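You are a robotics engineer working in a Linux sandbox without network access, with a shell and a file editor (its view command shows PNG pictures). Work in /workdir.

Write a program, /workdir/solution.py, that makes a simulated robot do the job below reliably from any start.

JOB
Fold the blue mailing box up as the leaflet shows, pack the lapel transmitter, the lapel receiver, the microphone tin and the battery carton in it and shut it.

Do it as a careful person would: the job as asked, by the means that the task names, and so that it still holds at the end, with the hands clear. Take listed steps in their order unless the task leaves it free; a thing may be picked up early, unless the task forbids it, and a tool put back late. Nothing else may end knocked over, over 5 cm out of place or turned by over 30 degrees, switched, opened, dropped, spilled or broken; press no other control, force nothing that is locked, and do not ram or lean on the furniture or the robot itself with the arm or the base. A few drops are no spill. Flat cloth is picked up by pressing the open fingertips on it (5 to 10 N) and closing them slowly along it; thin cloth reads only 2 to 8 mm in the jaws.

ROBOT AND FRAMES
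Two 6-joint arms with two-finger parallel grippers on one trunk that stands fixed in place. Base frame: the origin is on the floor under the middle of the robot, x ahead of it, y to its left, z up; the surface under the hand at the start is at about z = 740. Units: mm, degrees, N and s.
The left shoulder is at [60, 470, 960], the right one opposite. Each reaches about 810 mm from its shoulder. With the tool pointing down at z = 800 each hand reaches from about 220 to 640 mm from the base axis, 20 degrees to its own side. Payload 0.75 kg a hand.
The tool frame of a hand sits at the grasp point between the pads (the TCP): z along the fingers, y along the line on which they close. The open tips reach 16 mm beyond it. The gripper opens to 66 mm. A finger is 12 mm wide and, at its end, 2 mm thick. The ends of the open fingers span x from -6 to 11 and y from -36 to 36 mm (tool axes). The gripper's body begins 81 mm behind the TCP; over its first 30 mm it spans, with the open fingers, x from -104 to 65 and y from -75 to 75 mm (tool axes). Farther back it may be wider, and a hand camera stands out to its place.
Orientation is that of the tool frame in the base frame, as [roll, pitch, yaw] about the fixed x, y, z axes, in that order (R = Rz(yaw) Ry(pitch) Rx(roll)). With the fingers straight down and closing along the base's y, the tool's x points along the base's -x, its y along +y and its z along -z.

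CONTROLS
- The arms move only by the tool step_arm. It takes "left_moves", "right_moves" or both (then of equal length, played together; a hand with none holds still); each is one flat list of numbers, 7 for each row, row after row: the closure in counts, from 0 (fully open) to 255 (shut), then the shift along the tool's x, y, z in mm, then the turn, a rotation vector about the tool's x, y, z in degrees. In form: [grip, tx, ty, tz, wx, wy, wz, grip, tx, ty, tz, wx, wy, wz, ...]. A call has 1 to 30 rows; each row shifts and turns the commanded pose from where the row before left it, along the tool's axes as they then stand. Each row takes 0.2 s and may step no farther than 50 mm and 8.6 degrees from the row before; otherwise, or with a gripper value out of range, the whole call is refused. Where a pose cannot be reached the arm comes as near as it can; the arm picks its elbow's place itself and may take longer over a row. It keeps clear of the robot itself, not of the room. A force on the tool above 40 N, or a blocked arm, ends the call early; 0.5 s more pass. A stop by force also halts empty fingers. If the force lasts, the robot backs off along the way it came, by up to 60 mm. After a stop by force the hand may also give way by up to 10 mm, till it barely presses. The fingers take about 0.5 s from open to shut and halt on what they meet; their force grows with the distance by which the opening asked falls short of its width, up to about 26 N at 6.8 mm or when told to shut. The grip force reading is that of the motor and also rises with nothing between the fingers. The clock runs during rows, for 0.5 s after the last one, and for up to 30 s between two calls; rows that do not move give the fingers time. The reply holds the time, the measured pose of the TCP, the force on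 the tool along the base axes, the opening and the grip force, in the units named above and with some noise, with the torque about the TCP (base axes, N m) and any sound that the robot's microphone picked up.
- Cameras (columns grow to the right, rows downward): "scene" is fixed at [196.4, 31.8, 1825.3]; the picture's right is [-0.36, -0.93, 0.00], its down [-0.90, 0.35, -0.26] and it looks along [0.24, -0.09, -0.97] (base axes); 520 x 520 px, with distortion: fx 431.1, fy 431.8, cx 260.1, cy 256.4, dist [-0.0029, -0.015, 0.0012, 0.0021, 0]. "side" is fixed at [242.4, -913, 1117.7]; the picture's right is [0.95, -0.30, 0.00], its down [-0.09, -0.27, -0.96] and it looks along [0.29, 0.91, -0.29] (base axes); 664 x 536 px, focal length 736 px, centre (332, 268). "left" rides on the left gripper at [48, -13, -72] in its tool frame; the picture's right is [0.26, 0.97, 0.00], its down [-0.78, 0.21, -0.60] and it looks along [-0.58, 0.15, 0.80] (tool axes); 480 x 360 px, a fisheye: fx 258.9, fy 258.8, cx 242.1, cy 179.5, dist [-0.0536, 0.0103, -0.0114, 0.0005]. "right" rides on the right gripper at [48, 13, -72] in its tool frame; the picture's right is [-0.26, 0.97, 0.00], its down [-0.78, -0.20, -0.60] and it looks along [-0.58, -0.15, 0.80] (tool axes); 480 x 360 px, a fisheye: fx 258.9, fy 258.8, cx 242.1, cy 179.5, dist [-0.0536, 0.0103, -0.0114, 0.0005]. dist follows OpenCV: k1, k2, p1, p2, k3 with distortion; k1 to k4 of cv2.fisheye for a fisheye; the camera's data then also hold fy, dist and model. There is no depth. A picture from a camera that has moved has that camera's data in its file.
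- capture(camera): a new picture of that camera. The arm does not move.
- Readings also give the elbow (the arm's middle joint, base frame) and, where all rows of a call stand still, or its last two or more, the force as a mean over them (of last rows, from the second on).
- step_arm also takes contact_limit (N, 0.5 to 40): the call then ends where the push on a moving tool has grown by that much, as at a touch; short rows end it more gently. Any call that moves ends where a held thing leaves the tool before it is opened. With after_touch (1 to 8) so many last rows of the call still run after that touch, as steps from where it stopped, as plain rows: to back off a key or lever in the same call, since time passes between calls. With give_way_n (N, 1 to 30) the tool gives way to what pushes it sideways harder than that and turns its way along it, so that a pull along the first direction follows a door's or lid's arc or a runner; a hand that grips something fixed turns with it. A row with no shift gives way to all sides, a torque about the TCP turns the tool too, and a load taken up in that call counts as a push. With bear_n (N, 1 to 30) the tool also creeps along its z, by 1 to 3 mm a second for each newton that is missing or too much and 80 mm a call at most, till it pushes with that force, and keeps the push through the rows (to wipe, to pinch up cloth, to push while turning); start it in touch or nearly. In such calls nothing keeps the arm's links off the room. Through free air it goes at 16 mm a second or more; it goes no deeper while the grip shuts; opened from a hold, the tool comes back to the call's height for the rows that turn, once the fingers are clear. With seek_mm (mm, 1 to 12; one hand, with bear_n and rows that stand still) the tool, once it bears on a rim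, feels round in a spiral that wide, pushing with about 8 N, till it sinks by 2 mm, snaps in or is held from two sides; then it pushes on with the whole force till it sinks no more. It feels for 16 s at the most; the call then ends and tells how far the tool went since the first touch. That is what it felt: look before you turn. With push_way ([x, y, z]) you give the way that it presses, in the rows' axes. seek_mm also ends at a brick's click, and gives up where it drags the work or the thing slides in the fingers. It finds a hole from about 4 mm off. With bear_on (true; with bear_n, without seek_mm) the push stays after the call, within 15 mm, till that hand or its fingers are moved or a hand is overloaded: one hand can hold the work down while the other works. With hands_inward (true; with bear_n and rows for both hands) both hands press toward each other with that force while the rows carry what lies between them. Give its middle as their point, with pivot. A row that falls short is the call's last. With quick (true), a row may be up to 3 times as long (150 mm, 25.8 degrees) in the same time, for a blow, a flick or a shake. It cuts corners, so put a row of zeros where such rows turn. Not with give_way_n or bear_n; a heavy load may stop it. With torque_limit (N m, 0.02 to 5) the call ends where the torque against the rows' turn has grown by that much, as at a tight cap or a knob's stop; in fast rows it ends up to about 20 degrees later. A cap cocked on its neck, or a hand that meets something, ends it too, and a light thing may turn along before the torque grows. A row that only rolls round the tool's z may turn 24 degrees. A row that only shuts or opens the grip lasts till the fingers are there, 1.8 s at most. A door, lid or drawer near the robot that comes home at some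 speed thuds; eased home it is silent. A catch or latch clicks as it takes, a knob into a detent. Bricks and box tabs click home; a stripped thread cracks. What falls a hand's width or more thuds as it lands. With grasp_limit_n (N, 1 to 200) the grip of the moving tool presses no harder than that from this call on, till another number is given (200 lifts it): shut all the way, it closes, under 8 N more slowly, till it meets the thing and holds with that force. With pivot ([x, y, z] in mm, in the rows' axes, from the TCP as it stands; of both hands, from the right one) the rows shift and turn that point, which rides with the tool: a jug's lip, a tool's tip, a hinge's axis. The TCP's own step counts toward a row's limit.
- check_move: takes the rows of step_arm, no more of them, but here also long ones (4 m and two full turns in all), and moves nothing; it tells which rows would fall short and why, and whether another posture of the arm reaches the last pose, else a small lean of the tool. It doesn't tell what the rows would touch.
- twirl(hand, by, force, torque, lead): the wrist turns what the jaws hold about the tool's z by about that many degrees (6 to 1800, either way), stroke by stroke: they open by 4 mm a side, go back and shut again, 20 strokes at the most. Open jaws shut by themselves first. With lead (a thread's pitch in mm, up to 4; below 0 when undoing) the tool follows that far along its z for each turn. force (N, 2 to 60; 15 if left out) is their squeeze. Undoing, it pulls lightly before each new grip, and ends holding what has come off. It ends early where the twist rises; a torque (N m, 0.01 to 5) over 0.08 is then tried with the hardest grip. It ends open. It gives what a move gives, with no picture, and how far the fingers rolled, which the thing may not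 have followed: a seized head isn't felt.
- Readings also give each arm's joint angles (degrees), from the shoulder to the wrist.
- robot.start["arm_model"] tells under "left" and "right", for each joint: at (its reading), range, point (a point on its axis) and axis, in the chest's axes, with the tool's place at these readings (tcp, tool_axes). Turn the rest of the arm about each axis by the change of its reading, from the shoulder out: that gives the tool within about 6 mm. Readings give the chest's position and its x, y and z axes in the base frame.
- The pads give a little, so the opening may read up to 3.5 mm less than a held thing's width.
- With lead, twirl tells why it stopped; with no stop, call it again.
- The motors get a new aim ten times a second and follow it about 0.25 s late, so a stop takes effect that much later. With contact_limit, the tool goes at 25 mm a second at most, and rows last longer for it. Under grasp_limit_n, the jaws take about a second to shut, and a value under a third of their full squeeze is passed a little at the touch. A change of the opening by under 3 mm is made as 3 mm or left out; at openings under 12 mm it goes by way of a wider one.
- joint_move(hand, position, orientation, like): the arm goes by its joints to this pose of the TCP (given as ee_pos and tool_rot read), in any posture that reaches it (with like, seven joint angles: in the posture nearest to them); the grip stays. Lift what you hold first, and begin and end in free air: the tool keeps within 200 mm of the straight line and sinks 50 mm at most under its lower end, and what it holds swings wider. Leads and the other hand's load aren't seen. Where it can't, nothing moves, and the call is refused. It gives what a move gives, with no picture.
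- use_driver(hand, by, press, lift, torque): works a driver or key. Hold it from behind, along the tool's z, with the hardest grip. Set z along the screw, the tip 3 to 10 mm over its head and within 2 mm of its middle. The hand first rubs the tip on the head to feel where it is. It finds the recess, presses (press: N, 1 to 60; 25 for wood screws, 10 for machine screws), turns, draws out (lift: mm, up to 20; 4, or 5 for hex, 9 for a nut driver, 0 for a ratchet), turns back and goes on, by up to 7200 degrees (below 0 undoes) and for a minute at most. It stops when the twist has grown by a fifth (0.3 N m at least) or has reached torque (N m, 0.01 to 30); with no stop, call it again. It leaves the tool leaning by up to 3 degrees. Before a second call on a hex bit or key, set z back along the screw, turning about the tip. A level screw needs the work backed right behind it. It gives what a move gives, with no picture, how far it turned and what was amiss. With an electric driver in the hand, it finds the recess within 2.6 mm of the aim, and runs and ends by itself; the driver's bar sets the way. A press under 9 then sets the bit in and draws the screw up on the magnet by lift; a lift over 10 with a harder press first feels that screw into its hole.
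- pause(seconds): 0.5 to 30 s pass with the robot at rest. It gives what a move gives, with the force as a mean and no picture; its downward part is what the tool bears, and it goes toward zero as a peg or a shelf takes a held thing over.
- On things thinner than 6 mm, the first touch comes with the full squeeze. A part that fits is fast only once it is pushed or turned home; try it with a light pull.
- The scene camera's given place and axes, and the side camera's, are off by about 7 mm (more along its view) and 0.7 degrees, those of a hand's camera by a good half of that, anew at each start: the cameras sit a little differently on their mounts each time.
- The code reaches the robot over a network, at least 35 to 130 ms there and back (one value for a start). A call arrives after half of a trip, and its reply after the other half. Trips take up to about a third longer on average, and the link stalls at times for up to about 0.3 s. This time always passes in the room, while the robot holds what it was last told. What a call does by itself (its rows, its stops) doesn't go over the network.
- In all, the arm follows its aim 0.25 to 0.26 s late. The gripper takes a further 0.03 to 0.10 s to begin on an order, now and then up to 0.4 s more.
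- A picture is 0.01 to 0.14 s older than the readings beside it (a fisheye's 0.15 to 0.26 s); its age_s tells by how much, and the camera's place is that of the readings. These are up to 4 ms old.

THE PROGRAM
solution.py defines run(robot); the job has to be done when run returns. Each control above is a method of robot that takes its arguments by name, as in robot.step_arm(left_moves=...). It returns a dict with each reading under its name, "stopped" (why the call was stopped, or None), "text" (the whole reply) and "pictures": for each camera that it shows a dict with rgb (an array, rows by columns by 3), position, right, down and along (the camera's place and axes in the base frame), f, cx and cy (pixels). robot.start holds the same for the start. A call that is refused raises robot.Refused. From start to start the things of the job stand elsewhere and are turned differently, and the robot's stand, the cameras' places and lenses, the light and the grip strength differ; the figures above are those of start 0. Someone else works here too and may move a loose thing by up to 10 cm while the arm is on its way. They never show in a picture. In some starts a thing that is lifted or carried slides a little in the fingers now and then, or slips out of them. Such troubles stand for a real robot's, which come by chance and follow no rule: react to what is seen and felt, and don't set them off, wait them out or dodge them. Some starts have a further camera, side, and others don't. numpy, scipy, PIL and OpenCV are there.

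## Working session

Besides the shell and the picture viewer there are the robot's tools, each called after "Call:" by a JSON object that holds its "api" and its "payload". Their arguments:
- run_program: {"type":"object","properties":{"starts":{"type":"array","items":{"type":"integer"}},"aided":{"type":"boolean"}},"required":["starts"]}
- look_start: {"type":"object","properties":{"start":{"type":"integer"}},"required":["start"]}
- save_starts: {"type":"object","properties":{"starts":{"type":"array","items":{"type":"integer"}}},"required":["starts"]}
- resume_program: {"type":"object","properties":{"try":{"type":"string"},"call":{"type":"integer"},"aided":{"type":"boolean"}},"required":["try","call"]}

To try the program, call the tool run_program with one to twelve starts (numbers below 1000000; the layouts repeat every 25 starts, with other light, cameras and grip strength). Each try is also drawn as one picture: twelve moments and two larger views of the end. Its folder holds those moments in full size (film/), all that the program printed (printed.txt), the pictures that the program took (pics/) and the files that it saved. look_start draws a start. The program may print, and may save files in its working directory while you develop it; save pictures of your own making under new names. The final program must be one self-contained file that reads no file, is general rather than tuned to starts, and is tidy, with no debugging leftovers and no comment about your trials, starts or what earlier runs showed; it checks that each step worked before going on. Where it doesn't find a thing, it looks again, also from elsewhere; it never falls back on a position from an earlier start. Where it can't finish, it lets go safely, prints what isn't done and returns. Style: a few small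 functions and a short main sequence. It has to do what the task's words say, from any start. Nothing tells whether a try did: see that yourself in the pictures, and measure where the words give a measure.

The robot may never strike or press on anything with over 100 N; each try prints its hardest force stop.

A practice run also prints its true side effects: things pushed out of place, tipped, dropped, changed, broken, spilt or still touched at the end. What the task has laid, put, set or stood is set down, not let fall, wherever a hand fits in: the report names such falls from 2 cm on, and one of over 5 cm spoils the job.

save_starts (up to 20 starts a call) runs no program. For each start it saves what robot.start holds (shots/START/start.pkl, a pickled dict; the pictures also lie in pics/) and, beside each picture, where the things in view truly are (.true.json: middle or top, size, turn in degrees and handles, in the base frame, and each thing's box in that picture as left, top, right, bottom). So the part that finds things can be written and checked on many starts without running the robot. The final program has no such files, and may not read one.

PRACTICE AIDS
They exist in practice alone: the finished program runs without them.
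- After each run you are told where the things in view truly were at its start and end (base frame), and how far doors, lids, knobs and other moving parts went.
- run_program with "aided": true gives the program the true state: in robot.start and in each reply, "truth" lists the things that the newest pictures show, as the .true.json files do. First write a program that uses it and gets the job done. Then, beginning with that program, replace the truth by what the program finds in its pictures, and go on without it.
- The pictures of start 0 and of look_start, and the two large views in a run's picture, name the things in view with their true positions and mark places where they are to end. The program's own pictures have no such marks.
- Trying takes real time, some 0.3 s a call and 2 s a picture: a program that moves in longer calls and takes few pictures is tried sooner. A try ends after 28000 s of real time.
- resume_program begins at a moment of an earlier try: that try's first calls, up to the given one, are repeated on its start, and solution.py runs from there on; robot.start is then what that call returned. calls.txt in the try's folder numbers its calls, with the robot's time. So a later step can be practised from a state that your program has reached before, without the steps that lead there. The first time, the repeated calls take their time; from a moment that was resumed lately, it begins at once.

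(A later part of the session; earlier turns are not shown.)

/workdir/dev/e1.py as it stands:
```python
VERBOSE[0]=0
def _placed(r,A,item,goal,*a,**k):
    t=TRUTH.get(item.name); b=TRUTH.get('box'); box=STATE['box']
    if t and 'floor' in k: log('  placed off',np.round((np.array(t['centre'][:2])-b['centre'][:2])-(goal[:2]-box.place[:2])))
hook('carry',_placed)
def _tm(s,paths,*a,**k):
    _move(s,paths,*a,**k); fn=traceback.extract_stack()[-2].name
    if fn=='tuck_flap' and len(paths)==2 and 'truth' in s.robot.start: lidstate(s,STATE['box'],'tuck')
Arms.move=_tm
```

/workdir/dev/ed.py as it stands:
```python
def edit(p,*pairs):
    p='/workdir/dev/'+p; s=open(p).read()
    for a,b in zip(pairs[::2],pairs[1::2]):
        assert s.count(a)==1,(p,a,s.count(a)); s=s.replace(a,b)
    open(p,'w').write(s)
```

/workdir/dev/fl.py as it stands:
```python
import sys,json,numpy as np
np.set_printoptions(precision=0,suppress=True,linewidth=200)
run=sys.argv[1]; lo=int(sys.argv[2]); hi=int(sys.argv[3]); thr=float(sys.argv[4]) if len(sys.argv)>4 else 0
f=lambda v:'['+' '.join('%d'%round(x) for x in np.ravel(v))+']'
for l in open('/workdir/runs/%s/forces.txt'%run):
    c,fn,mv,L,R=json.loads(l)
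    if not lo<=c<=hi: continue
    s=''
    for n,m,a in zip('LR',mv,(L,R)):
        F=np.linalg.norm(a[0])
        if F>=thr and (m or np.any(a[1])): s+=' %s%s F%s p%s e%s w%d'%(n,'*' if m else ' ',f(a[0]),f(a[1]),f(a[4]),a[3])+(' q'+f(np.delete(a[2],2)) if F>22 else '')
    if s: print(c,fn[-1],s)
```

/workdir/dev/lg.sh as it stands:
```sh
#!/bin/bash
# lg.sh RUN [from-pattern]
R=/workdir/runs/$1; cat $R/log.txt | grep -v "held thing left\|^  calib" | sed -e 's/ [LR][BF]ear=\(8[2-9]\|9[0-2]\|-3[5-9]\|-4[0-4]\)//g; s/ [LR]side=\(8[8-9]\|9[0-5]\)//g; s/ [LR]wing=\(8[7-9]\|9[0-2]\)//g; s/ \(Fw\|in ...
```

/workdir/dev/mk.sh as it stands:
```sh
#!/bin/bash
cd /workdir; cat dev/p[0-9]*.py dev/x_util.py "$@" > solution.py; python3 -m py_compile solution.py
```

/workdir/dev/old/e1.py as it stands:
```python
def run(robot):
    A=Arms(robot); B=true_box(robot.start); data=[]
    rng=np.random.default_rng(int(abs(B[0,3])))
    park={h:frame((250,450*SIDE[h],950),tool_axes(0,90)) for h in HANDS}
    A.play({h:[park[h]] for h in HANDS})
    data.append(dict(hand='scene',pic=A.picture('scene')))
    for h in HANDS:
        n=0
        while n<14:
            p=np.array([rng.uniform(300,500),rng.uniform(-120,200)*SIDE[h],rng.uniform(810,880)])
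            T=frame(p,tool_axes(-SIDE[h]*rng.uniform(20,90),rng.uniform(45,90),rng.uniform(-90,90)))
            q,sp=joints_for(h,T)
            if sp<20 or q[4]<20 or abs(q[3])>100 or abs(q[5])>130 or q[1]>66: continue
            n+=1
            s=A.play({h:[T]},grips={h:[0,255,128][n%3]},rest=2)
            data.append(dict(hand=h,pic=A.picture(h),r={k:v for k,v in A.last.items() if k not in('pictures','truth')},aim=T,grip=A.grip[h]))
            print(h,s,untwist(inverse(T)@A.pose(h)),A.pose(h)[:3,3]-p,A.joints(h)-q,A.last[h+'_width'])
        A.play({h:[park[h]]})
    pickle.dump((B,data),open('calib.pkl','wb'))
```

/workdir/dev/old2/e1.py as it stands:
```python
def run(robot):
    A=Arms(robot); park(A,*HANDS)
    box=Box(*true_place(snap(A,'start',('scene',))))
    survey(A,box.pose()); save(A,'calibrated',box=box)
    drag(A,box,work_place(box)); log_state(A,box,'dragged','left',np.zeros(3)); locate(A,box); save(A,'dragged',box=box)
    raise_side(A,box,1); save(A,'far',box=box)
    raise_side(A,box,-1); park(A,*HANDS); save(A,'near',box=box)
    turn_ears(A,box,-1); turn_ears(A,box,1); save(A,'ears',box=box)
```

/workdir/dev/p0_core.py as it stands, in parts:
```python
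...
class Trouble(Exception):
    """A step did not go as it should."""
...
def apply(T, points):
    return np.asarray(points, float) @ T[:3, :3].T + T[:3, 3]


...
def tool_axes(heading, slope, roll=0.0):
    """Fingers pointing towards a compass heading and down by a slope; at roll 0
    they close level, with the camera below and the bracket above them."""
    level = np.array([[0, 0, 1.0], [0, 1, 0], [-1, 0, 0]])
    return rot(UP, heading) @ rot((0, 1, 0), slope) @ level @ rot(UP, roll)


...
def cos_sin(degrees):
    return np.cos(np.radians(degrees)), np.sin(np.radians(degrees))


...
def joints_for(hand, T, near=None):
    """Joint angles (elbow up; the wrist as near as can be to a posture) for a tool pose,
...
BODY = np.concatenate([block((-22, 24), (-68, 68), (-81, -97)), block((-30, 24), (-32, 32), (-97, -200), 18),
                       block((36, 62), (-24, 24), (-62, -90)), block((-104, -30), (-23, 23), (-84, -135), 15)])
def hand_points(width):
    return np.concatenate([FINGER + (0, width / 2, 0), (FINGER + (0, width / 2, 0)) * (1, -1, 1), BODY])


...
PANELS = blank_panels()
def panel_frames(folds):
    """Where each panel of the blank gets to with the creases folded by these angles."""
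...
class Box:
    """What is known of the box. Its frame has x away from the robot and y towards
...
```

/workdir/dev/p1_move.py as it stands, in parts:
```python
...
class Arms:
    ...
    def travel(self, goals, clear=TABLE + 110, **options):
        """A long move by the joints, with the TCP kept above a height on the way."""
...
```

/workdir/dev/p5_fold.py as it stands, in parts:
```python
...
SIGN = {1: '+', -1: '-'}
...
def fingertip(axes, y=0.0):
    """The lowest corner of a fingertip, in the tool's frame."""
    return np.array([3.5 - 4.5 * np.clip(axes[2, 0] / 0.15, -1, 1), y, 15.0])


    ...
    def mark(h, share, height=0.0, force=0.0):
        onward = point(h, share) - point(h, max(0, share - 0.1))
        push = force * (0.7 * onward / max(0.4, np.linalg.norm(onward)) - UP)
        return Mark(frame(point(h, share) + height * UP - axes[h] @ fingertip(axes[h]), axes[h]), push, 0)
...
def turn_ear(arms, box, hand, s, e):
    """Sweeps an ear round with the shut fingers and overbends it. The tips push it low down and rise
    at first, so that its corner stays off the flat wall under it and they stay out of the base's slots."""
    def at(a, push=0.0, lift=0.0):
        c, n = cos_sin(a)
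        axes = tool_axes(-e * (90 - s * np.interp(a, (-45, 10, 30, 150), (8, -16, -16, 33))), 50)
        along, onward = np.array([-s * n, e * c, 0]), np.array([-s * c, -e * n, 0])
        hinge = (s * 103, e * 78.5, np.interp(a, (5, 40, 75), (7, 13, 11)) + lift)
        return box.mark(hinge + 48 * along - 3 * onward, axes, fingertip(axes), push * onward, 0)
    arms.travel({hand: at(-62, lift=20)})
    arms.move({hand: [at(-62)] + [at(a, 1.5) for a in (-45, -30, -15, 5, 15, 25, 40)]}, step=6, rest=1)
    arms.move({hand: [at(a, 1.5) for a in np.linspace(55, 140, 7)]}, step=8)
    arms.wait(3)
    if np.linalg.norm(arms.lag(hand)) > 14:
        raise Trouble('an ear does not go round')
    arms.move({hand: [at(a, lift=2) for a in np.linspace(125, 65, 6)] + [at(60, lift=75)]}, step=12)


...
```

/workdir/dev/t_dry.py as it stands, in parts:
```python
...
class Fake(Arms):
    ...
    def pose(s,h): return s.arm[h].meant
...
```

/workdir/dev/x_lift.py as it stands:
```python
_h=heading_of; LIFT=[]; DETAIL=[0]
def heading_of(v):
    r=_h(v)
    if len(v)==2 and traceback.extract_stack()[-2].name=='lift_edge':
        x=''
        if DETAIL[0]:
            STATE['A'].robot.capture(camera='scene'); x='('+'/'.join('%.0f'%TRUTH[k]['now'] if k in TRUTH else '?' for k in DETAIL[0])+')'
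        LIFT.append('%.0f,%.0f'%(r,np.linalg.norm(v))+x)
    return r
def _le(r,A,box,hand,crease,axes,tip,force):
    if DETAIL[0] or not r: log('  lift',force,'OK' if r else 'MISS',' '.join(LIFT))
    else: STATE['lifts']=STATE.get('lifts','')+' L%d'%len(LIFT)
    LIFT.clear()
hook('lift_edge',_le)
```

```bash
cd /workdir; cat > /tmp/ear.py <<'EOF'
import glob
src=''.join(open(f).read() for f in sorted(glob.glob('/workdir/dev/p[0-9]*.py'))); exec(src)
from scipy.spatial import cKDTree
np.set_printoptions(precision=0,suppress=True)
box=Box((415,-25,0),1)
def at(s,e,a,push=0,lift=0):
    c, n = cos_sin(a)
    axes = tool_axes(-e * (90 - s * np.interp(a, (-45, 10, 30, 150), (8, -16, -16, 33))), 50)
    along, onward = np.array([-s * n, e * c, 0]), np.array([-s * c, -e * n, 0])
    hinge = (s * 103, e * 78.5, np.interp(a, (5, 40, 75), (7, 13, 11)) + lift)
    return box.mark(hinge + 48 * along - 3 * onward, axes, fingertip(axes), push * onward, 0)
def panel_pts(name,folds):
    T=panel_frames(folds)[name]; o=np.array(PANELS[name][3],float)
    g=np.stack(np.meshgrid(np.arange(o[:,0].min(),o[:,0].max(),1.),np.arange(o[:,1].min(),o[:,1].max(),1.)),-1).reshape(-1,2)
    g=g[[cv2.pointPolygonTest(np.float32(o),tuple(p),False)>=0 for p in g]]
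    return apply(box.pose()@T,np.c_[g,np.full(len(g),1.3)])
for e,hand in ((1,'left'),(-1,'right')):
  box.place=np.array((415,-25,0) if e>0 else (428,-80,0),float)
  for s in (1,-1):
    name=('back' if e>0 else 'front')+' ear'+SIGN[s]
    for ang in (-35,-41,-47):
        P=cKDTree(panel_pts(name,{'side'+SIGN[s]:90,name:ang}))
        print(e,s,ang,[round(P.query(apply(at(s,e,-62,lift=l).pose,hand_points(0)))[0].min()) for l in (60,50,40,30,20,10,0)], joints_for(hand,at(s,e,-62).pose))
EOF
python3 /tmp/ear.py; python3 - <<'EOF'
import json
for l in open('/workdir/runs/112_start72/forces.txt'):
    c,fn,mv,L,R=json.loads(l)
    if 268<=c<=272: print(c,fn,L)
EOF
sed -n 268,274p runs/112_start72/calls.txt | cut -c1-300; ls runs/112_start72/film runs/112_start72/pics | tail -30
```

```text
1 1 -35 [27, 20, 13, 7, 2, 1, 0] (array([ 29.,  59.,  59.,  47.,  45., -82.]), np.float64(52.44387190115242))
1 1 -41 [25, 17, 10, 4, 0, 0, 0] (array([ 29.,  59.,  59.,  47.,  45., -82.]), np.float64(52.44387190115242))
1 1 -47 [22, 15, 8, 2, 1, 1, 1] (array([ 29.,  59.,  59.,  47.,  45., -82.]), np.float64(52.44387190115242))
1 -1 -35 [27, 20, 13, 7, 2, 1, 0] (array([  50.,   32.,  120.,   93.,   29., -134.]), np.float64(253.8330520179092))
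1 -1 -41 [24, 17, 10, 4, 0, 0, 0] (array([  50.,   32.,  120.,   93.,   29., -134.]), np.float64(253.8330520179092))
1 -1 -47 [22, 15, 7, 2, 1, 1, 1] (array([  50.,   32.,  120.,   93.,   29., -134.]), np.float64(253.8330520179092))
-1 1 -35 [27, 20, 13, 7, 2, 1, 0] (array([ 18.,  54.,  72.,  51.,  48., -98.]), np.float64(82.24421388189126))
-1 1 -41 [25, 17, 10, 4, 0, 0, 0] (array([ 18.,  54.,  72.,  51.,  48., -98.]), np.float64(82.24421388189126))
-1 1 -47 [22, 15, 8, 2, 1, 1, 1] (array([ 18.,  54.,  72.,  51.,  48., -98.]), np.float64(82.24421388189126))
-1 -1 -35 [27, 20, 13, 7, 2, 1, 0] (array([  34.,   27.,  134.,   91.,   35., -149.]), np.float64(314.0495853621601))
-1 -1 -41 [24, 17, 10, 4, 0, 0, 0] (array([  34.,   27.,  134.,   91.,   35., -149.]), np.float64(314.0495853621601))
-1 -1 -47 [22, 15, 7, 2, 1, 1, 1] (array([  34.,   27.,  134.,   91.,   35., -149.]), np.float64(314.0495853621601))
268 ['turn_ears', 'turn_ear', '_tm'] [[-0.9, 0.6, -5.8], [0.0, 0.0, 0.0], [32.6, 39.9, 0.0, 80.8, 45.3, 47.2, -92.0], 0.0, [-1.0, -0.1, 1.2]]
269 ['turn_ears', 'turn_ear', '_tm'] [[-2.0, 3.2, 7.3], [0.0, 0.0, 0.0], [51.6, 27.9, 0.0, 120.8, 84.2, 26.5, -127.7], 0.0, [-3.7, 1.7, 3.6]]
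270 ['turn_ears', 'turn_ear', '_tm'] [[0.2, -0.4, -1.2], [1.2, -0.9, 0.0], [51.8, 28.7, 0.0, 120.6, 87.9, 27.2, -131.4], 0.0, [-75.4, -24.0, 16.9]]
271 ['turn_ears', 'turn_ear', '_tm'] [[-0.9, 2.8, 2.7], [1.2, -0.9, 0.0], [51.5, 29.0, 0.0, 120.8, 90.5, 28.0, -135.5], 0.0, [-74.7, -24.5, 16.6]]
272 ['_run_code', 'retreat', '_tm'] [[-0.3, 0.1, -5.1], [0.0, 0.0, 0.0], [51.6, 16.1, 0.0, 120.4, 68.0, 29.8, -109.4], 0.0, [-1.2, 1.0, -3.0]]
268 549.0 s step_arm
269 551.7 s step_arm
270 553.1 s step_arm
271 554.8 s step_arm
272 557.8 s step_arm
273 562.4 s step_arm
274 563.1 s joint_move
274_right.json
274_right.png
281_scene.json
281_scene.png
288_scene.json
288_scene.png
295_scene.json
295_scene.png
298_scene.json
298_scene.png
314_scene.json
314_scene.png
321_scene.json
321_scene.png
328_scene.json
328_scene.png
331_scene.json
331_scene.png
347_scene.json
347_scene.png
354_scene.json
354_scene.png
357_scene.json
357_scene.png
373_scene.json
373_scene.png
380_scene.json
380_scene.png
383_scene.json
383_scene.png
```

```bash
cd /workdir; cat >> /tmp/ear.py <<'EOF'
print()
def at2(s,e,a,r,lift=0,slope=50,h=8):
    c, n = cos_sin(a)
    axes = tool_axes(-e * (90 - s * h), slope)
    along, onward = np.array([-s * n, e * c, 0]), np.array([-s * c, -e * n, 0])
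    hinge = (s * 103, e * 78.5, 7 + lift)
    return box.mark(hinge + r * along - 3 * onward, axes, fingertip(axes), 0 * onward, 0)
for a,r in ((-62,48),(-75,48),(-85,48),(-95,48),(-105,48),(-75,58),(-85,56),(-95,54)):
  out=[]
  for e,hand in ((1,'left'),(-1,'right')):
    box.place=np.array((415,-25,0) if e>0 else (428,-80,0),float)
    for s in (1,-1):
      name=('back' if e>0 else 'front')+' ear'+SIGN[s]
      cl=[]
      for ang in (-35,-47):
        P=cKDTree(np.r_[panel_pts(name,{'side'+SIGN[s]:90,name:ang}),panel_pts('side'+SIGN[s],{'side'+SIGN[s]:90})])
        cl.append(round(min(P.query(apply(at2(s,e,a,r,l).pose,hand_points(0)))[0].min() for l in (30,20,10,0))))
      T=at2(s,e,a,r).pose; p=apply(T,BODY); q,sp=joints_for(hand,T)
      out.append('%s sp%d q2 %d q6 %d plate %d'%(cl,sp,q[1],q[5],np.hypot(np.maximum(p[:,0]-178,0),np.maximum(p[:,2]-833,0)).min()))
  print(a,r,' | '.join(out))
EOF
python3 /tmp/ear.py | tail -8
```

```text
-62 48 [0, 1] sp52 q2 59 q6 -82 plate 304 | [0, 1] sp253 q2 32 q6 -133 plate 29 | [0, 1] sp82 q2 53 q6 -97 plate 317 | [0, 1] sp314 q2 27 q6 -149 plate 41
-75 48 [1, 1] sp44 q2 61 q6 -79 plate 308 | [1, 0] sp248 q2 32 q6 -132 plate 25 | [1, 1] sp75 q2 54 q6 -95 plate 321 | [1, 0] sp310 q2 27 q6 -148 plate 38
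-85 48 [1, 1] sp39 q2 62 q6 -77 plate 309 | [0, 1] sp242 q2 33 q6 -130 plate 24 | [1, 1] sp72 q2 55 q6 -94 plate 322 | [0, 1] sp306 q2 27 q6 -147 plate 37
-95 48 [0, 0] sp35 q2 63 q6 -76 plate 308 | [0, 0] sp235 q2 33 q6 -128 plate 25 | [0, 0] sp69 q2 55 q6 -93 plate 321 | [0, 0] sp301 q2 28 q6 -146 plate 38
-105 48 [1, 0] sp33 q2 64 q6 -74 plate 306 | [0, 0] sp227 q2 34 q6 -125 plate 27 | [1, 0] sp68 q2 56 q6 -92 plate 319 | [0, 0] sp294 q2 28 q6 -144 plate 40
-75 58 [1, 0] sp37 q2 63 q6 -78 plate 317 | [1, 0] sp256 q2 31 q6 -134 plate 16 | [1, 0] sp67 q2 56 q6 -94 plate 330 | [1, 0] sp320 q2 26 q6 -150 plate 29
-85 56 [2, 1] sp33 q2 64 q6 -76 plate 316 | [1, 1] sp247 q2 32 q6 -132 plate 17 | [2, 1] sp64 q2 56 q6 -92 plate 329 | [1, 1] sp313 q2 27 q6 -149 plate 29
-95 54 [1, 0] sp30 q2 64 q6 -74 plate 314 | [1, 0] sp238 q2 33 q6 -129 plate 19 | [1, 0] sp64 q2 56 q6 -91 plate 327 | [1, 0] sp305 q2 27 q6 -147 plate 32
```

```bash
cd /workdir; sed -i 's/^for a,r in .*/for a,r,h,lf in ((-62,48,8,0),(-62,62,8,0),(-62,62,14,0),(-62,62,8,14),(-62,62,14,14),(-55,64,8,14),(-55,68,8,14),(-55,68,14,14),(-55,68,14,20)):/; s/at2(s,e,a,r,l)/at2(s,e,a,r,l+lf,h=h)/; s/T=at2(s,e,a,r).pose/T=at2(s,e,a,r,lf,h=h).pose/; s/print(a,r,. | ./print(a,r,h,lf," | "/' /tmp/ear.py; python3 /tmp/ear.py | tail -9
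```

```text
-62 48 8 0 [0, 1] sp52 q2 59 q6 -82 plate 304 | [0, 1] sp253 q2 32 q6 -133 plate 29 | [0, 1] sp82 q2 53 q6 -97 plate 317 | [0, 1] sp314 q2 27 q6 -149 plate 41
-62 62 8 0 [4, 1] sp44 q2 61 q6 -81 plate 317 | [4, 1] sp266 q2 30 q6 -137 plate 17 | [3, 1] sp72 q2 55 q6 -96 plate 330 | [3, 1] sp327 q2 26 q6 -152 plate 29
-62 62 14 0 [1, 1] sp55 q2 58 q6 -78 plate 309 | [1, 0] sp256 q2 31 q6 -134 plate 22 | [1, 1] sp84 q2 53 q6 -94 plate 322 | [1, 0] sp315 q2 26 q6 -149 plate 34
-62 62 8 14 [8, 3] sp45 q2 59 q6 -80 plate 317 | [8, 3] sp268 q2 28 q6 -133 plate 19 | [7, 2] sp73 q2 53 q6 -94 plate 330 | [7, 2] sp329 q2 23 q6 -147 plate 31
-62 62 14 14 [5, 1] sp56 q2 57 q6 -76 plate 309 | [5, 1] sp257 q2 29 q6 -130 plate 26 | [4, 1] sp85 q2 51 q6 -92 plate 322 | [5, 1] sp316 q2 24 q6 -145 plate 38
-55 64 8 14 [9, 4] sp50 q2 58 q6 -82 plate 315 | [9, 4] sp272 q2 27 q6 -134 plate 21 | [8, 3] sp77 q2 52 q6 -96 plate 328 | [8, 3] sp332 q2 22 q6 -148 plate 33
-55 68 8 14 [13, 7] sp49 q2 58 q6 -82 plate 318 | [13, 7] sp276 q2 27 q6 -135 plate 18 | [12, 6] sp75 q2 53 q6 -96 plate 331 | [12, 6] sp336 q2 22 q6 -149 plate 30
-55 68 14 14 [10, 6] sp59 q2 56 q6 -78 plate 311 | [10, 6] sp265 q2 28 q6 -132 plate 24 | [9, 5] sp87 q2 51 q6 -93 plate 324 | [10, 6] sp323 q2 23 q6 -146 plate 37
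-55 68 14 20 [12, 8] sp60 q2 55 q6 -78 plate 311 | [12, 8] sp266 q2 27 q6 -130 plate 26 | [11, 7] sp87 q2 50 q6 -93 plate 324 | [11, 7] sp323 q2 22 q6 -145 plate 39
```

```bash
cd /workdir; python3 - <<'EOF'
import sys; sys.path.insert(0,'/workdir/dev')
from ed import edit
edit('p5_fold.py',"np.interp(a, (-45, 10, 30, 150), (8, -16, -16, 33))","np.interp(a, (-55, -45, 10, 30, 150), (14, 8, -16, -16, 33))",
"hinge + 48 * along - 3 * onward","hinge + np.interp(a, (-55, -45), (68, 48)) * along - 3 * onward",
"arms.travel({hand: at(-62, lift=20)})","arms.travel({hand: at(-55, lift=35)})",
"[at(-62)] + [at(a, 1.5)","[at(-55, lift=10)] + [at(a, 1.5)")
EOF
python3 dev/t_dry.py 8:10 0 11; for x in "61 37 43" "66 52 56" "66 77 83" "59 494 500" "59 507 512"; do set -- $x; echo "== $x"; python3 dev/fl.py 112_start$1 $2 $3; done; grep -h "held thing" runs/112_start{61,66,59}/log.txt | cut -c1-150
```

```text
== 61 37 43
39 _tm  R* F[-7 -3 1] p[0 0 0] e[-2 0 0] w65
41 _tm  R* F[-6 -1 5] p[0 0 0] e[-4 -1 -2] w65
42 _tm  R* F[-1 0 1] p[0 0 0] e[-2 0 -2] w0
43 _tm  L* F[-2 1 -2] p[0 0 0] e[0 0 0] w65
== 66 52 56
52 _tm  R* F[-5 -1 2] p[0 0 0] e[-1 -1 1] w65
54 _tm  R* F[-6 -1 4] p[0 0 0] e[-1 1 0] w65
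55 _tm  R* F[-4 -2 2] p[0 0 0] e[2 2 0] w0
56 _tm  L* F[-2 -2 -4] p[0 0 0] e[0 0 0] w65
== 66 77 83
78 _tm  L* F[2 0 3] p[0 0 0] e[-2 1 -1] w65
79 _tm  L* F[1 0 4] p[0 0 0] e[-3 1 -2] w47
80 _tm  L* F[0 -1 -1] p[0 0 0] e[-51 -57 -1] w8
81 _tm  L* F[-5 0 2] p[0 0 0] e[-51 -55 0] w0 R* F[0 2 -1] p[0 0 0] e[-3 0 -2] w65
82 _tm  L* F[-6 1 2] p[0 0 0] e[0 2 -1] w0
83 _tm  L* F[0 -1 -5] p[0 0 0] e[-2 2 0] w0
== 59 494 500
495 _tm  L* F[-7 0 4] p[0 0 0] e[-1 1 1] w65
496 _tm  L* F[-4 -2 2] p[0 0 0] e[1 0 1] w47
497 _tm  L* F[1 0 0] p[0 0 0] e[45 362 3] w1
498 _tm  L* F[-8 2 1] p[0 0 0] e[46 354 -1] w0 R* F[0 0 0] p[0 0 0] e[-3 -1 -2] w65
499 _tm  L* F[6 -6 2] p[0 0 0] e[-2 -2 -2] w0
500 _tm  L* F[0 0 -5] p[0 0 0] e[0 0 0] w0
== 59 507 512
508 _tm  L* F[-6 1 1] p[0 0 0] e[-2 0 -1] w65
510 _tm  L* F[-7 0 3] p[0 0 0] e[0 -2 0] w65
511 _tm  L* F[-4 -1 1] p[0 0 0] e[2 -2 1] w0
512 _tm  L* F[-1 0 -6] p[0 0 0] e[-1 0 1] w0
!! call 80 {'stopped in row 4 (left hand)': 'the held thing left the tool; the commanded pose is now the measured one'} stopped in row 4 (left hand): 
!! call 339 {'stopped in row 30 (left hand)': 'the held thing left the tool; the commanded pose is now the measured one'} stopped in row 30 (left hand
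!! call 287 {'stopped in row 4 (right hand)': 'the held thing left the tool; the commanded pose is now the measured one'} stopped in row 4 (right hand
!! call 497 {'stopped in row 5 (left hand)': 'the held thing left the tool; the commanded pose is now the measured one'} stopped in row 5 (left hand):Traceback (most recent call last):
  File "/workdir/dev/t_dry.py", line 58, in <module>
    try: st[1](A,*st[2:])
         ~~~~~^^^^^^^^^^^
  File "<string>", line 1256, in turn_ears
KeyError: 'front ear+'
```

```bash
cd /workdir; python3 dev/t_dry.py 6:10 0 11; for x in "62 312 330" "61 284 296"; do set -- $x; echo "== $x"; python3 dev/fl.py 112_start$1 $2 $3; done
```

```text
== 62 312 330
312 _tm  L  F[-3 2 23] p[0 0 -17] e[0 1 0] w0 q[48 49 81 53 19 -66] R* F[-6 -3 3] p[0 0 0] e[-1 2 -1] w0
313 _tm  L  F[-3 3 23] p[0 0 -17] e[0 1 0] w0 q[48 49 81 53 19 -66] R* F[-6 -6 2] p[0 2 0] e[1 -1 1] w49
314 _tm  L  F[-3 2 22] p[0 0 -17] e[0 1 0] w0 q[48 49 80 53 19 -66] R* F[-6 -6 6] p[0 -1 -2] e[0 2 3] w25
315 _tm  L  F[-4 3 23] p[0 0 -17] e[0 1 0] w0 q[48 49 80 53 19 -66] R* F[-5 -5 4] p[0 0 0] e[0 2 4] w36
316 _tm  L  F[-3 2 23] p[0 0 -17] e[0 1 0] w0 q[48 49 80 53 19 -66] R* F[0 2 4] p[0 0 -2] e[-1 3 2] w36
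317 _tm  L  F[-3 2 23] p[0 0 -17] e[0 1 0] w0 q[48 49 80 53 19 -66] R* F[9 12 -6] p[0 0 0] e[-1 3 0] w23
318 _tm  L  F[-2 2 21] p[0 0 -17] e[0 1 0] w0 R* F[8 10 -8] p[0 0 0] e[-1 3 1] w16
319 _tm  L  F[-3 1 21] p[0 0 -17] e[0 1 0] w0 R* F[7 9 -7] p[0 0 0] e[-1 1 0] w20
320 _tm  L  F[-3 2 21] p[0 0 -17] e[-1 1 0] w0 R* F[4 6 -2] p[0 0 0] e[-2 2 0] w13
321 _tm  L  F[-3 1 22] p[0 0 -17] e[-1 1 0] w0 R* F[7 9 -5] p[0 0 0] e[0 -1 0] w18
322 _tm  L  F[-2 2 22] p[0 0 -17] e[-1 1 0] w0 R* F[3 4 -6] p[0 0 0] e[-2 -3 -1] w21
323 _tm  L  F[4 -4 -1] p[0 0 -17] e[2 0 2] w0 R* F[0 0 0] p[0 0 0] e[-2 -2 0] w8
324 _tm  L* F[-3 3 22] p[0 0 -17] e[1 0 0] w0 q[48 49 80 53 18 -66] R* F[-2 0 -6] p[0 0 0] e[-2 -1 0] w8
325 _tm  L  F[-2 2 22] p[0 0 -17] e[1 0 0] w0 q[48 49 80 53 18 -66] R* F[-2 -2 -4] p[0 0 0] e[-2 -1 0] w8
326 _tm  L  F[-2 2 22] p[0 0 -17] e[1 0 0] w0 R* F[-5 -4 24] p[0 0 -16] e[-2 -1 -2] w9 q[43 42 87 -5 51 41]
327 _tm  L  F[-3 2 24] p[0 0 -17] e[1 0 0] w0 q[48 49 80 52 18 -66] R* F[-1 0 -5] p[0 0 0] e[1 -1 -2] w12
328 _tm  L  F[-3 3 23] p[0 0 -17] e[1 0 0] w0 q[48 49 80 52 18 -66] R* F[2 1 -5] p[0 0 0] e[2 0 -1] w29
329 _tm  L  F[-3 1 24] p[0 0 -17] e[1 0 0] w0 q[48 49 80 52 18 -66] R* F[-1 0 -4] p[0 0 0] e[1 0 -2] w29
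330 _tm  L  F[-2 2 23] p[0 0 -17] e[1 0 0] w0 q[48 49 80 52 18 -66] R* F[9 7 -2] p[0 0 0] e[0 -2 -1] w49
== 61 284 296
284 _tm  L* F[-8 7 8] p[0 1 -2] e[0 -1 5] w24 R  F[-4 -6 26] p[0 0 -17] e[-1 -2 0] w0 q[48 49 82 49 23 -71]
285 _tm  L* F[-7 6 3] p[0 0 0] e[-1 -2 4] w36 R  F[-4 -6 26] p[0 0 -17] e[-1 -2 0] w0 q[48 49 82 49 23 -71]
286 _tm  L* F[0 0 3] p[0 0 -2] e[-2 -3 1] w37 R  F[-5 -5 26] p[0 0 -17] e[-1 -2 0] w0 q[48 49 82 49 23 -71]
287 _tm  L* F[6 -8 -3] p[0 0 0] e[-2 -2 -1] w22 R  F[-4 -6 25] p[0 0 -17] e[-1 -2 0] w0 q[48 49 82 49 23 -71]
288 _tm  L* F[9 -10 -3] p[0 0 0] e[-2 -2 0] w15 R  F[-4 -4 25] p[0 0 -17] e[-1 -2 0] w0 q[48 49 82 49 23 -71]
289 _tm  L* F[1 -2 0] p[0 0 0] e[-2 -4 -1] w19 R  F[-4 -5 25] p[0 0 -17] e[-1 -2 1] w0 q[48 49 82 49 23 -71]
290 _tm  L* F[1 1 2] p[0 0 0] e[-1 -2 -1] w13 R  F[-5 -5 25] p[0 0 -17] e[0 -2 1] w0 q[48 49 82 49 23 -71]
291 _tm  L* F[0 0 0] p[0 0 0] e[-1 -2 -1] w17 R  F[-4 -5 25] p[0 0 -17] e[0 -2 1] w0 q[48 49 82 49 23 -71]
292 _tm  L* F[3 -4 -6] p[0 0 0] e[-2 2 -1] w20 R  F[-4 -6 25] p[0 0 -17] e[0 -2 1] w0 q[48 49 82 49 23 -71]
293 _tm  L* F[1 0 2] p[0 0 0] e[-2 2 0] w8 R  F[1 1 0] p[0 0 -17] e[0 -1 1] w0
294 _tm  L* F[5 -6 0] p[0 0 0] e[-2 1 0] w8 R* F[-5 -5 23] p[0 0 -17] e[0 -1 1] w0 q[48 49 81 49 23 -70]
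295 _tm  L* F[6 -5 0] p[0 0 0] e[-2 1 0] w8 R  F[-6 -3 24] p[0 0 -17] e[0 -1 1] w0 q[48 49 81 49 23 -70]
296 _tm  L* F[-4 2 23] p[0 0 -16] e[-1 1 -2] w9 q[41 43 84 1 55 42] R  F[-4 -4 24] p[0 0 -17] e[0 -1 1] w0 q[48 49 81 49 23 -70]
```

```bash
cd /workdir; dev/mk.sh dev/x_lift.py dev/e1.py; cat > dev/lg2.sh <<'EOF'
#!/bin/bash
# only the unusual
for r in "$@"; do echo -n "== $r: "; /workdir/dev/lg.sh $r | sed -e 's/spot [a-z]* [a-z]* \(0\.[7-9][0-9]\|1\.00\) \[[^]]*\] err \[[^]]*\]; //g; s/spot \([a-z]*\) \([a-z]*\) \(0\.[5-6][0-9]\) \[[^]]*\] err \[[^]]*\]; /~\1 \2 \3; /g; s/  *[LR]\(wing\|side\)=8[0-9]//g; s/  *flap=6[0-9]//g;  s/[0-9]* \(find_blank\|survey\|clr [a-z]*\|survey_work_place\|turn_ears -\?1\|raise_back\|bring_between_hands\);\? ok\( d[0-9]\)\? *; //g; s/[0-9]* pack [a-z]*; off \(\[[^]]*\]\); ok[^;]*;/\1/g; s/[0-9]* tuck B.L.F \([0-9 ]*\) w[^;]*;/t \1;/g; s/ d[0-9]//g; s/raise_//g; s/!! call //g; s/Trouble(.//g; s/\. / /g; s/\.]/]/g; s/spot [a-z]* [a-z]* -\?0.[0-2][0-9] NOT FOUND; /nf /g; s/[0-9]* \(side -\?1\|wing -\?1\|flap\) ok \(L[0-9]*\) *;/\2/g; s/[0-9]* roll_front; [0-9]* click; ok[^;]*;/rf/' | cut -c1-1500; done
EOF
dev/lg2.sh 112_start{62,63,66}
```

```text
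== 112_start62: L12 152 side -1; covered side- 0.99; TROUBLE 191 the side has not stayed folded') [441, -81] -3 Lside=9; 197 side -1 ok L5 L4; 291 roll_front; 323 {'stopped in row 1 (left hand)': 'F 40 N; 326 click; ok; L8 L9 L6 [-3 -1] [0 -3] [-1 -6] [-1 -4] 554 shut; t 90 70 113; t 90 75 115; t 90 78 112; ok  flap=85; 
== 112_start63: 50 clr receiver; ~right receiver 0.66; ok; 63 clr tin; ~scene receiver 0.61; ok; 64 clr carton; ~scene receiver 0.60; ok; L10 L6 rf L10 L7 L7 [-7 4] 479 pack receiver; ~right receiver 0.64; off [-7 4]; ok; [-1 6] [-3 4] 521 shut; t 89 74 110; t 89 77 108; t 89 80 106; ok; 
== 112_start66: 50 clr receiver; TROUBLE 55 the receiver is not in the fingers') [479, 66] 164; 74 clr tin; TROUBLE 82 the tin is not in the fingers') [479, 66] 164; L10 L6 rf L10 L6 L5 [0 4] [-4 5] [0 7] [-5 4] 583 shut; t 88 76 105; t 87 80 103; t 87 83 98; ok  Bw=88; 
```

Call:
{"api": "run_program", "payload": {"starts": [75,76,77,79,80,83,85,89,90,92,97,99], "aided": true}}

```text
start 75: the program ran to its end; ended at 1250 s after 597 calls; force stops 1, the hardest at 40 N; side effects: none; picture: runs/113_start75/film.png
truly, at the start (base frame, mm): blue mailing box middle [452.0, -38.0, 741.0], turned 27.0 degrees; lapel transmitter middle [674.0, -376.0, 750.0], turned 16.0 degrees; blue mailing box inside top [451.0, -36.0, 743.0], turned 27.0 degrees; lapel receiver middle [312.0, -278.0, 750.0], turned 162.0 degrees; microphone tin middle [365.0, 353.0, 749.0], turned 36.0 degrees; battery carton middle [714.0, 270.0, 748.0], turned -85.0 degrees; blue mailing box left side middle [338.0, -97.0, 741.0], turned to 0.0 degrees (shut 90.0, open 0.0); blue mailing box left front ear middle [387.0, -192.0, 741.0], turned to -0.0 degrees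 (shut 90.0, open 0.0); blue mailing box lid middle [355.0, 150.0, 741.0], turned to -0.0 degrees (shut 90.0, open 0.0); blue mailing box left lid wing middle [249.0, 99.0, 741.0], turned to 0.0 degrees (shut 90.0, open 0.0); blue mailing box left back ear middle [288.0, -1.0, 741.0], turned to 0.0 degrees (shut 90.0, open 0.0); blue mailing box back wall middle [402.0, 58.0, 741.0], turned to -0.0 degrees (shut 90.0, open 0.0); blue mailing box lid flap middle [310.0, 237.0, 741.0], turned to 0.0 degrees (shut 90.0, open 0.0); blue mailing box right lid wing middle [458.0, 207.0, 741.0], turned to 0.0 degrees (shut 90.0, open 0.0); blue mailing box front wall middle [501.0, -134.0, 741.0], turned to -0.0 degrees (shut 90.0, open 0.0); blue mailing box wall top middle [515.0, -161.0, 741.0], turned to -0.0 degrees (shut 90.0, open 0.0)
truly, at the end (base frame, mm): blue mailing box middle [413.0, -17.0, 741.0], turned -2.0 degrees; lapel transmitter middle [448.0, -40.0, 753.0], turned 87.0 degrees; blue mailing box inside top [413.0, -16.0, 743.0], turned -2.0 degrees; lapel receiver middle [363.0, -37.0, 753.0], turned 88.0 degrees; microphone tin middle [455.0, 20.0, 752.0], turned -29.0 degrees; battery carton middle [370.0, 17.0, 751.0], turned -94.0 degrees; blue mailing box left front ear middle [338.0, -93.0, 768.0], turned to 89.6 degrees (shut 90.0, open 0.0); blue mailing box wall top middle [410.0, -96.0, 794.0], turned to 91.5 degrees (shut 90.0, open 0.0); blue mailing box front wall middle [410.0, -99.0, 768.0], turned to 89.5 degrees (shut 90.0, open 0.0); blue mailing box inner wall middle [410.0, -92.0, 768.0], turned to 87.7 degrees (shut 90.0, open 0.0); blue mailing box left back ear middle [345.0, 64.0, 768.0], turned to 89.5 degrees (shut 90.0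, open 0.0); blue mailing box lid flap middle [410.0, -88.0, 767.0], turned to 85.5 degrees (shut 90.0, open 0.0)
truly, parts that move: blue mailing box left side turns from 90 (shut) to 0 (open) degrees: 0 at the start, 0 to 158.9 on the way, 90.2 at the end; blue mailing box left front ear turns from 90 (shut) to 0 (open) degrees: -0 at the start, -72.1 to 163.1 on the way, 89.6 at the end; blue mailing box lid turns from 90 (shut) to 0 (open) degrees: -0 at the start, -0.9 to 94.3 on the way, 94.2 at the end; blue mailing box left lid wing turns from 90 (shut) to 0 (open) degrees: 0 at the start, 0 to 147.8 on the way, 88.1 at the end; blue mailing box left back ear turns from 90 (shut) to 0 (open) degrees: 0 at the start, -72.1 to 152.3 on the way, 89.5 at the end; blue mailing box back wall turns from 90 (shut) to 0 (open) degrees: -0 at the start, -0.6 to 90.5 on the way, 88.1 at the end; blue mailing box lid flap turns from 90 (shut) to 0 (open) degrees: 0 at the start, 0 to 120.9 on the way, 85.5 at the end; blue mailing box right lid wing turns from 90 (shut) to 0 (open) degrees: 0 at the start, 0 to 163 on the way, 90.7 at the end

start 76: the program ran to its end; ended at 1195 s after 571 calls; force stops 1, the hardest at 40 N; side effects: none; picture: runs/113_start76/film.png
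truly, at the start (base frame, mm): blue mailing box middle [389.0, -156.0, 741.0], turned -3.0 degrees; lapel transmitter middle [559.0, -528.0, 750.0], turned -101.0 degrees; blue mailing box inside top [390.0, -155.0, 743.0], turned -3.0 degrees; lapel receiver middle [445.0, -467.0, 750.0], turned 23.0 degrees; microphone tin middle [399.0, 285.0, 749.0], turned -160.0 degrees; battery carton middle [274.0, 321.0, 748.0], turned 98.0 degrees; blue mailing box lid middle [401.0, 55.0, 741.0], turned to 0.0 degrees (shut 90.0, open 0.0); blue mailing box left lid wing middle [284.0, 64.0, 741.0], turned to 0.0 degrees (shut 90.0, open 0.0); blue mailing box lid flap middle [406.0, 153.0, 741.0], turned to 0.0 degrees (shut 90.0, open 0.0); blue mailing box back wall middle [395.0, -48.0, 741.0], turned to -0.0 degrees (shut 90.0, open 0.0); blue mailing box left back ear middle [267.0, -42.0, 741.0], turned to 0.0 degrees (shut 90.0, open 0.0); blue mailing box inner wall middle [380.0, -324.0, 741.0], turned to -0.0 degrees (shut 90.0, open 0.0); blue mailing box wall top middle [382.0, -294.0, 741.0], turned to -0.0 degrees (shut 90.0, open 0.0); blue mailing box front wall middle [384.0, -265.0, 741.0], turned to -0.0 degrees (shut 90.0, open 0.0); blue mailing box right lid wing middle [518.0, 51.0, 741.0], turned to 0.0 degrees (shut 90.0, open 0.0); blue mailing box right front ear middle [511.0, -271.0, 741.0], turned to -0.0 degrees (shut 90.0, open 0.0)
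truly, at the end (base frame, mm): blue mailing box middle [407.0, -17.0, 741.0], turned 0.0 degrees; lapel transmitter middle [451.0, -37.0, 753.0], turned -88.0 degrees; blue mailing box inside top [407.0, -15.0, 743.0], turned 0.0 degrees; lapel receiver middle [360.0, -40.0, 753.0], turned 90.0 degrees; microphone tin middle [446.0, 18.0, 752.0], turned 140.0 degrees; battery carton middle [363.0, 15.0, 751.0], turned 88.0 degrees; blue mailing box left front ear middle [335.0, -95.0, 768.0], turned to 89.6 degrees (shut 90.0, open 0.0); blue mailing box wall top middle [407.0, -95.0, 794.0], turned to 92.1 degrees (shut 90.0, open 0.0); blue mailing box front wall middle [407.0, -99.0, 768.0], turned to 89.5 degrees (shut 90.0, open 0.0); blue mailing box inner wall middle [407.0, -92.0, 768.0], turned to 87.1 degrees (shut 90.0, open 0.0); blue mailing box lid flap middle [407.0, -87.0, 766.0], turned to 85.5 degrees (shut 90.0, open 0.0); blue mailing box left back ear middle [335.0, 62.0, 768.0], turned to 89.5 degrees (shut 90.0, open 0.0)
truly, parts that move: blue mailing box lid turns from 90 (shut) to 0 (open) degrees: 0 at the start, -0.3 to 94.4 on the way, 94 at the end; blue mailing box left lid wing turns from 90 (shut) to 0 (open) degrees: 0 at the start, 0 to 148.3 on the way, 88.1 at the end; blue mailing box lid flap turns from 90 (shut) to 0 (open) degrees: 0 at the start, 0 to 121.4 on the way, 85.5 at the end; blue mailing box back wall turns from 90 (shut) to 0 (open) degrees: -0 at the start, -0.2 to 90.5 on the way, 88.1 at the end; blue mailing box left back ear turns from 90 (shut) to 0 (open) degrees: 0 at the start, -72.5 to 152.7 on the way, 89.5 at the end; blue mailing box inner wall turns from 90 (shut) to 0 (open) degrees: -0 at the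 start, -0 to 110.8 on the way, 87.1 at the end; blue mailing box wall top turns from 90 (shut) to 0 (open) degrees: -0 at the start, -0 to 97.2 on the way, 92.1 at the end; blue mailing box front wall turns from 90 (shut) to 0 (open) degrees: -0 at the start, -0 to 90.5 on the way, 89.5 at the end

start 77: the program ran to its end; ended at 1207 s after 582 calls; force stops 0; side effects: none; picture: runs/113_start77/film.png
truly, at the start (base frame, mm): blue mailing box middle [450.0, 104.0, 741.0], turned 3.0 degrees; lapel transmitter middle [385.0, -352.0, 750.0], turned 41.0 degrees; blue mailing box inside top [450.0, 105.0, 743.0], turned 3.0 degrees; lapel receiver middle [537.0, -336.0, 750.0], turned -178.0 degrees; microphone tin middle [277.0, 434.0, 749.0], turned 39.0 degrees; battery carton middle [424.0, 506.0, 748.0], turned 158.0 degrees; blue mailing box left back ear middle [316.0, 203.0, 741.0], turned to 0.0 degrees (shut 90.0, open 0.0); blue mailing box back wall middle [443.0, 212.0, 741.0], turned to -0.0 degrees (shut 90.0, open 0.0); blue mailing box left lid wing middle [320.0, 311.0, 741.0], turned to 0.0 degrees (shut 90.0, open 0.0); blue mailing box left side middle [322.0, 96.0, 741.0], turned to 0.0 degrees (shut 90.0, open 0.0); blue mailing box lid middle [437.0, 315.0, 741.0], turned to 0.0 degrees (shut 90.0, open 0.0); blue mailing box left front ear middle [329.0, -11.0, 741.0], turned to -0.0 degrees (shut 90.0, open 0.0); blue mailing box right back ear middle [571.0, 219.0, 741.0], turned to 0.0 degrees (shut 90.0, open 0.0); blue mailing box lid flap middle [431.0, 413.0, 741.0], turned to 0.0 degrees (shut 90.0, open 0.0); blue mailing box right lid wing middle [554.0, 325.0, 741.0], turned to 0.0 degrees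 (shut 90.0, open 0.0); blue mailing box front wall middle [456.0, -4.0, 741.0], turned to -0.0 degrees (shut 90.0, open 0.0)
truly, at the end (base frame, mm): blue mailing box middle [414.0, -26.0, 741.0], turned -1.0 degrees; lapel transmitter middle [449.0, -49.0, 753.0], turned 90.0 degrees; blue mailing box inside top [414.0, -25.0, 743.0], turned -1.0 degrees; lapel receiver middle [372.0, -50.0, 753.0], turned -88.0 degrees; microphone tin middle [452.0, 10.0, 752.0], turned -41.0 degrees; battery carton middle [367.0, 4.0, 751.0], turned 91.0 degrees; blue mailing box left front ear middle [341.0, -104.0, 768.0], turned to 89.6 degrees (shut 90.0, open 0.0); blue mailing box wall top middle [413.0, -105.0, 795.0], turned to 89.8 degrees (shut 90.0, open 0.0); blue mailing box front wall middle [413.0, -108.0, 768.0], turned to 89.5 degrees (shut 90.0, open 0.0); blue mailing box inner wall middle [413.0, -101.0, 768.0], turned to 89.4 degrees (shut 90.0, open 0.0); blue mailing box lid flap middle [413.0, -97.0, 767.0], turned to 85.4 degrees (shut 90.0, open 0.0)
truly, parts that move: blue mailing box left back ear turns from 90 (shut) to 0 (open) degrees: 0 at the start, -70.1 to 154.5 on the way, 89.5 at the end; blue mailing box back wall turns from 90 (shut) to 0 (open) degrees: -0 at the start, -0.2 to 90.5 on the way, 87.8 at the end; blue mailing box left lid wing turns from 90 (shut) to 0 (open) degrees: 0 at the start, 0 to 149.3 on the way, 88.4 at the end; blue mailing box left side turns from 90 (shut) to 0 (open) degrees: 0 at the start, 0 to 158.3 on the way, 89.8 at the end; blue mailing box lid turns from 90 (shut) to 0 (open) degrees: 0 at the start, -1.4 to 94.7 on the way, 94.4 at the end; blue mailing box left front ear turns from 90 (shut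) to 0 (open) degrees: -0 at the start, -70.1 to 150.7 on the way, 89.6 at the end; blue mailing box right back ear turns from 90 (shut) to 0 (open) degrees: 0 at the start, -71.6 to 151.2 on the way, 85 at the end; blue mailing box lid flap turns from 90 (shut) to 0 (open) degrees: 0 at the start, -0.1 to 122.4 on the way, 85.4 at the end

start 79: the program ran to its end; ended at 1342 s after 608 calls; force stops 0; side effects: none; picture: runs/113_start79/film.png
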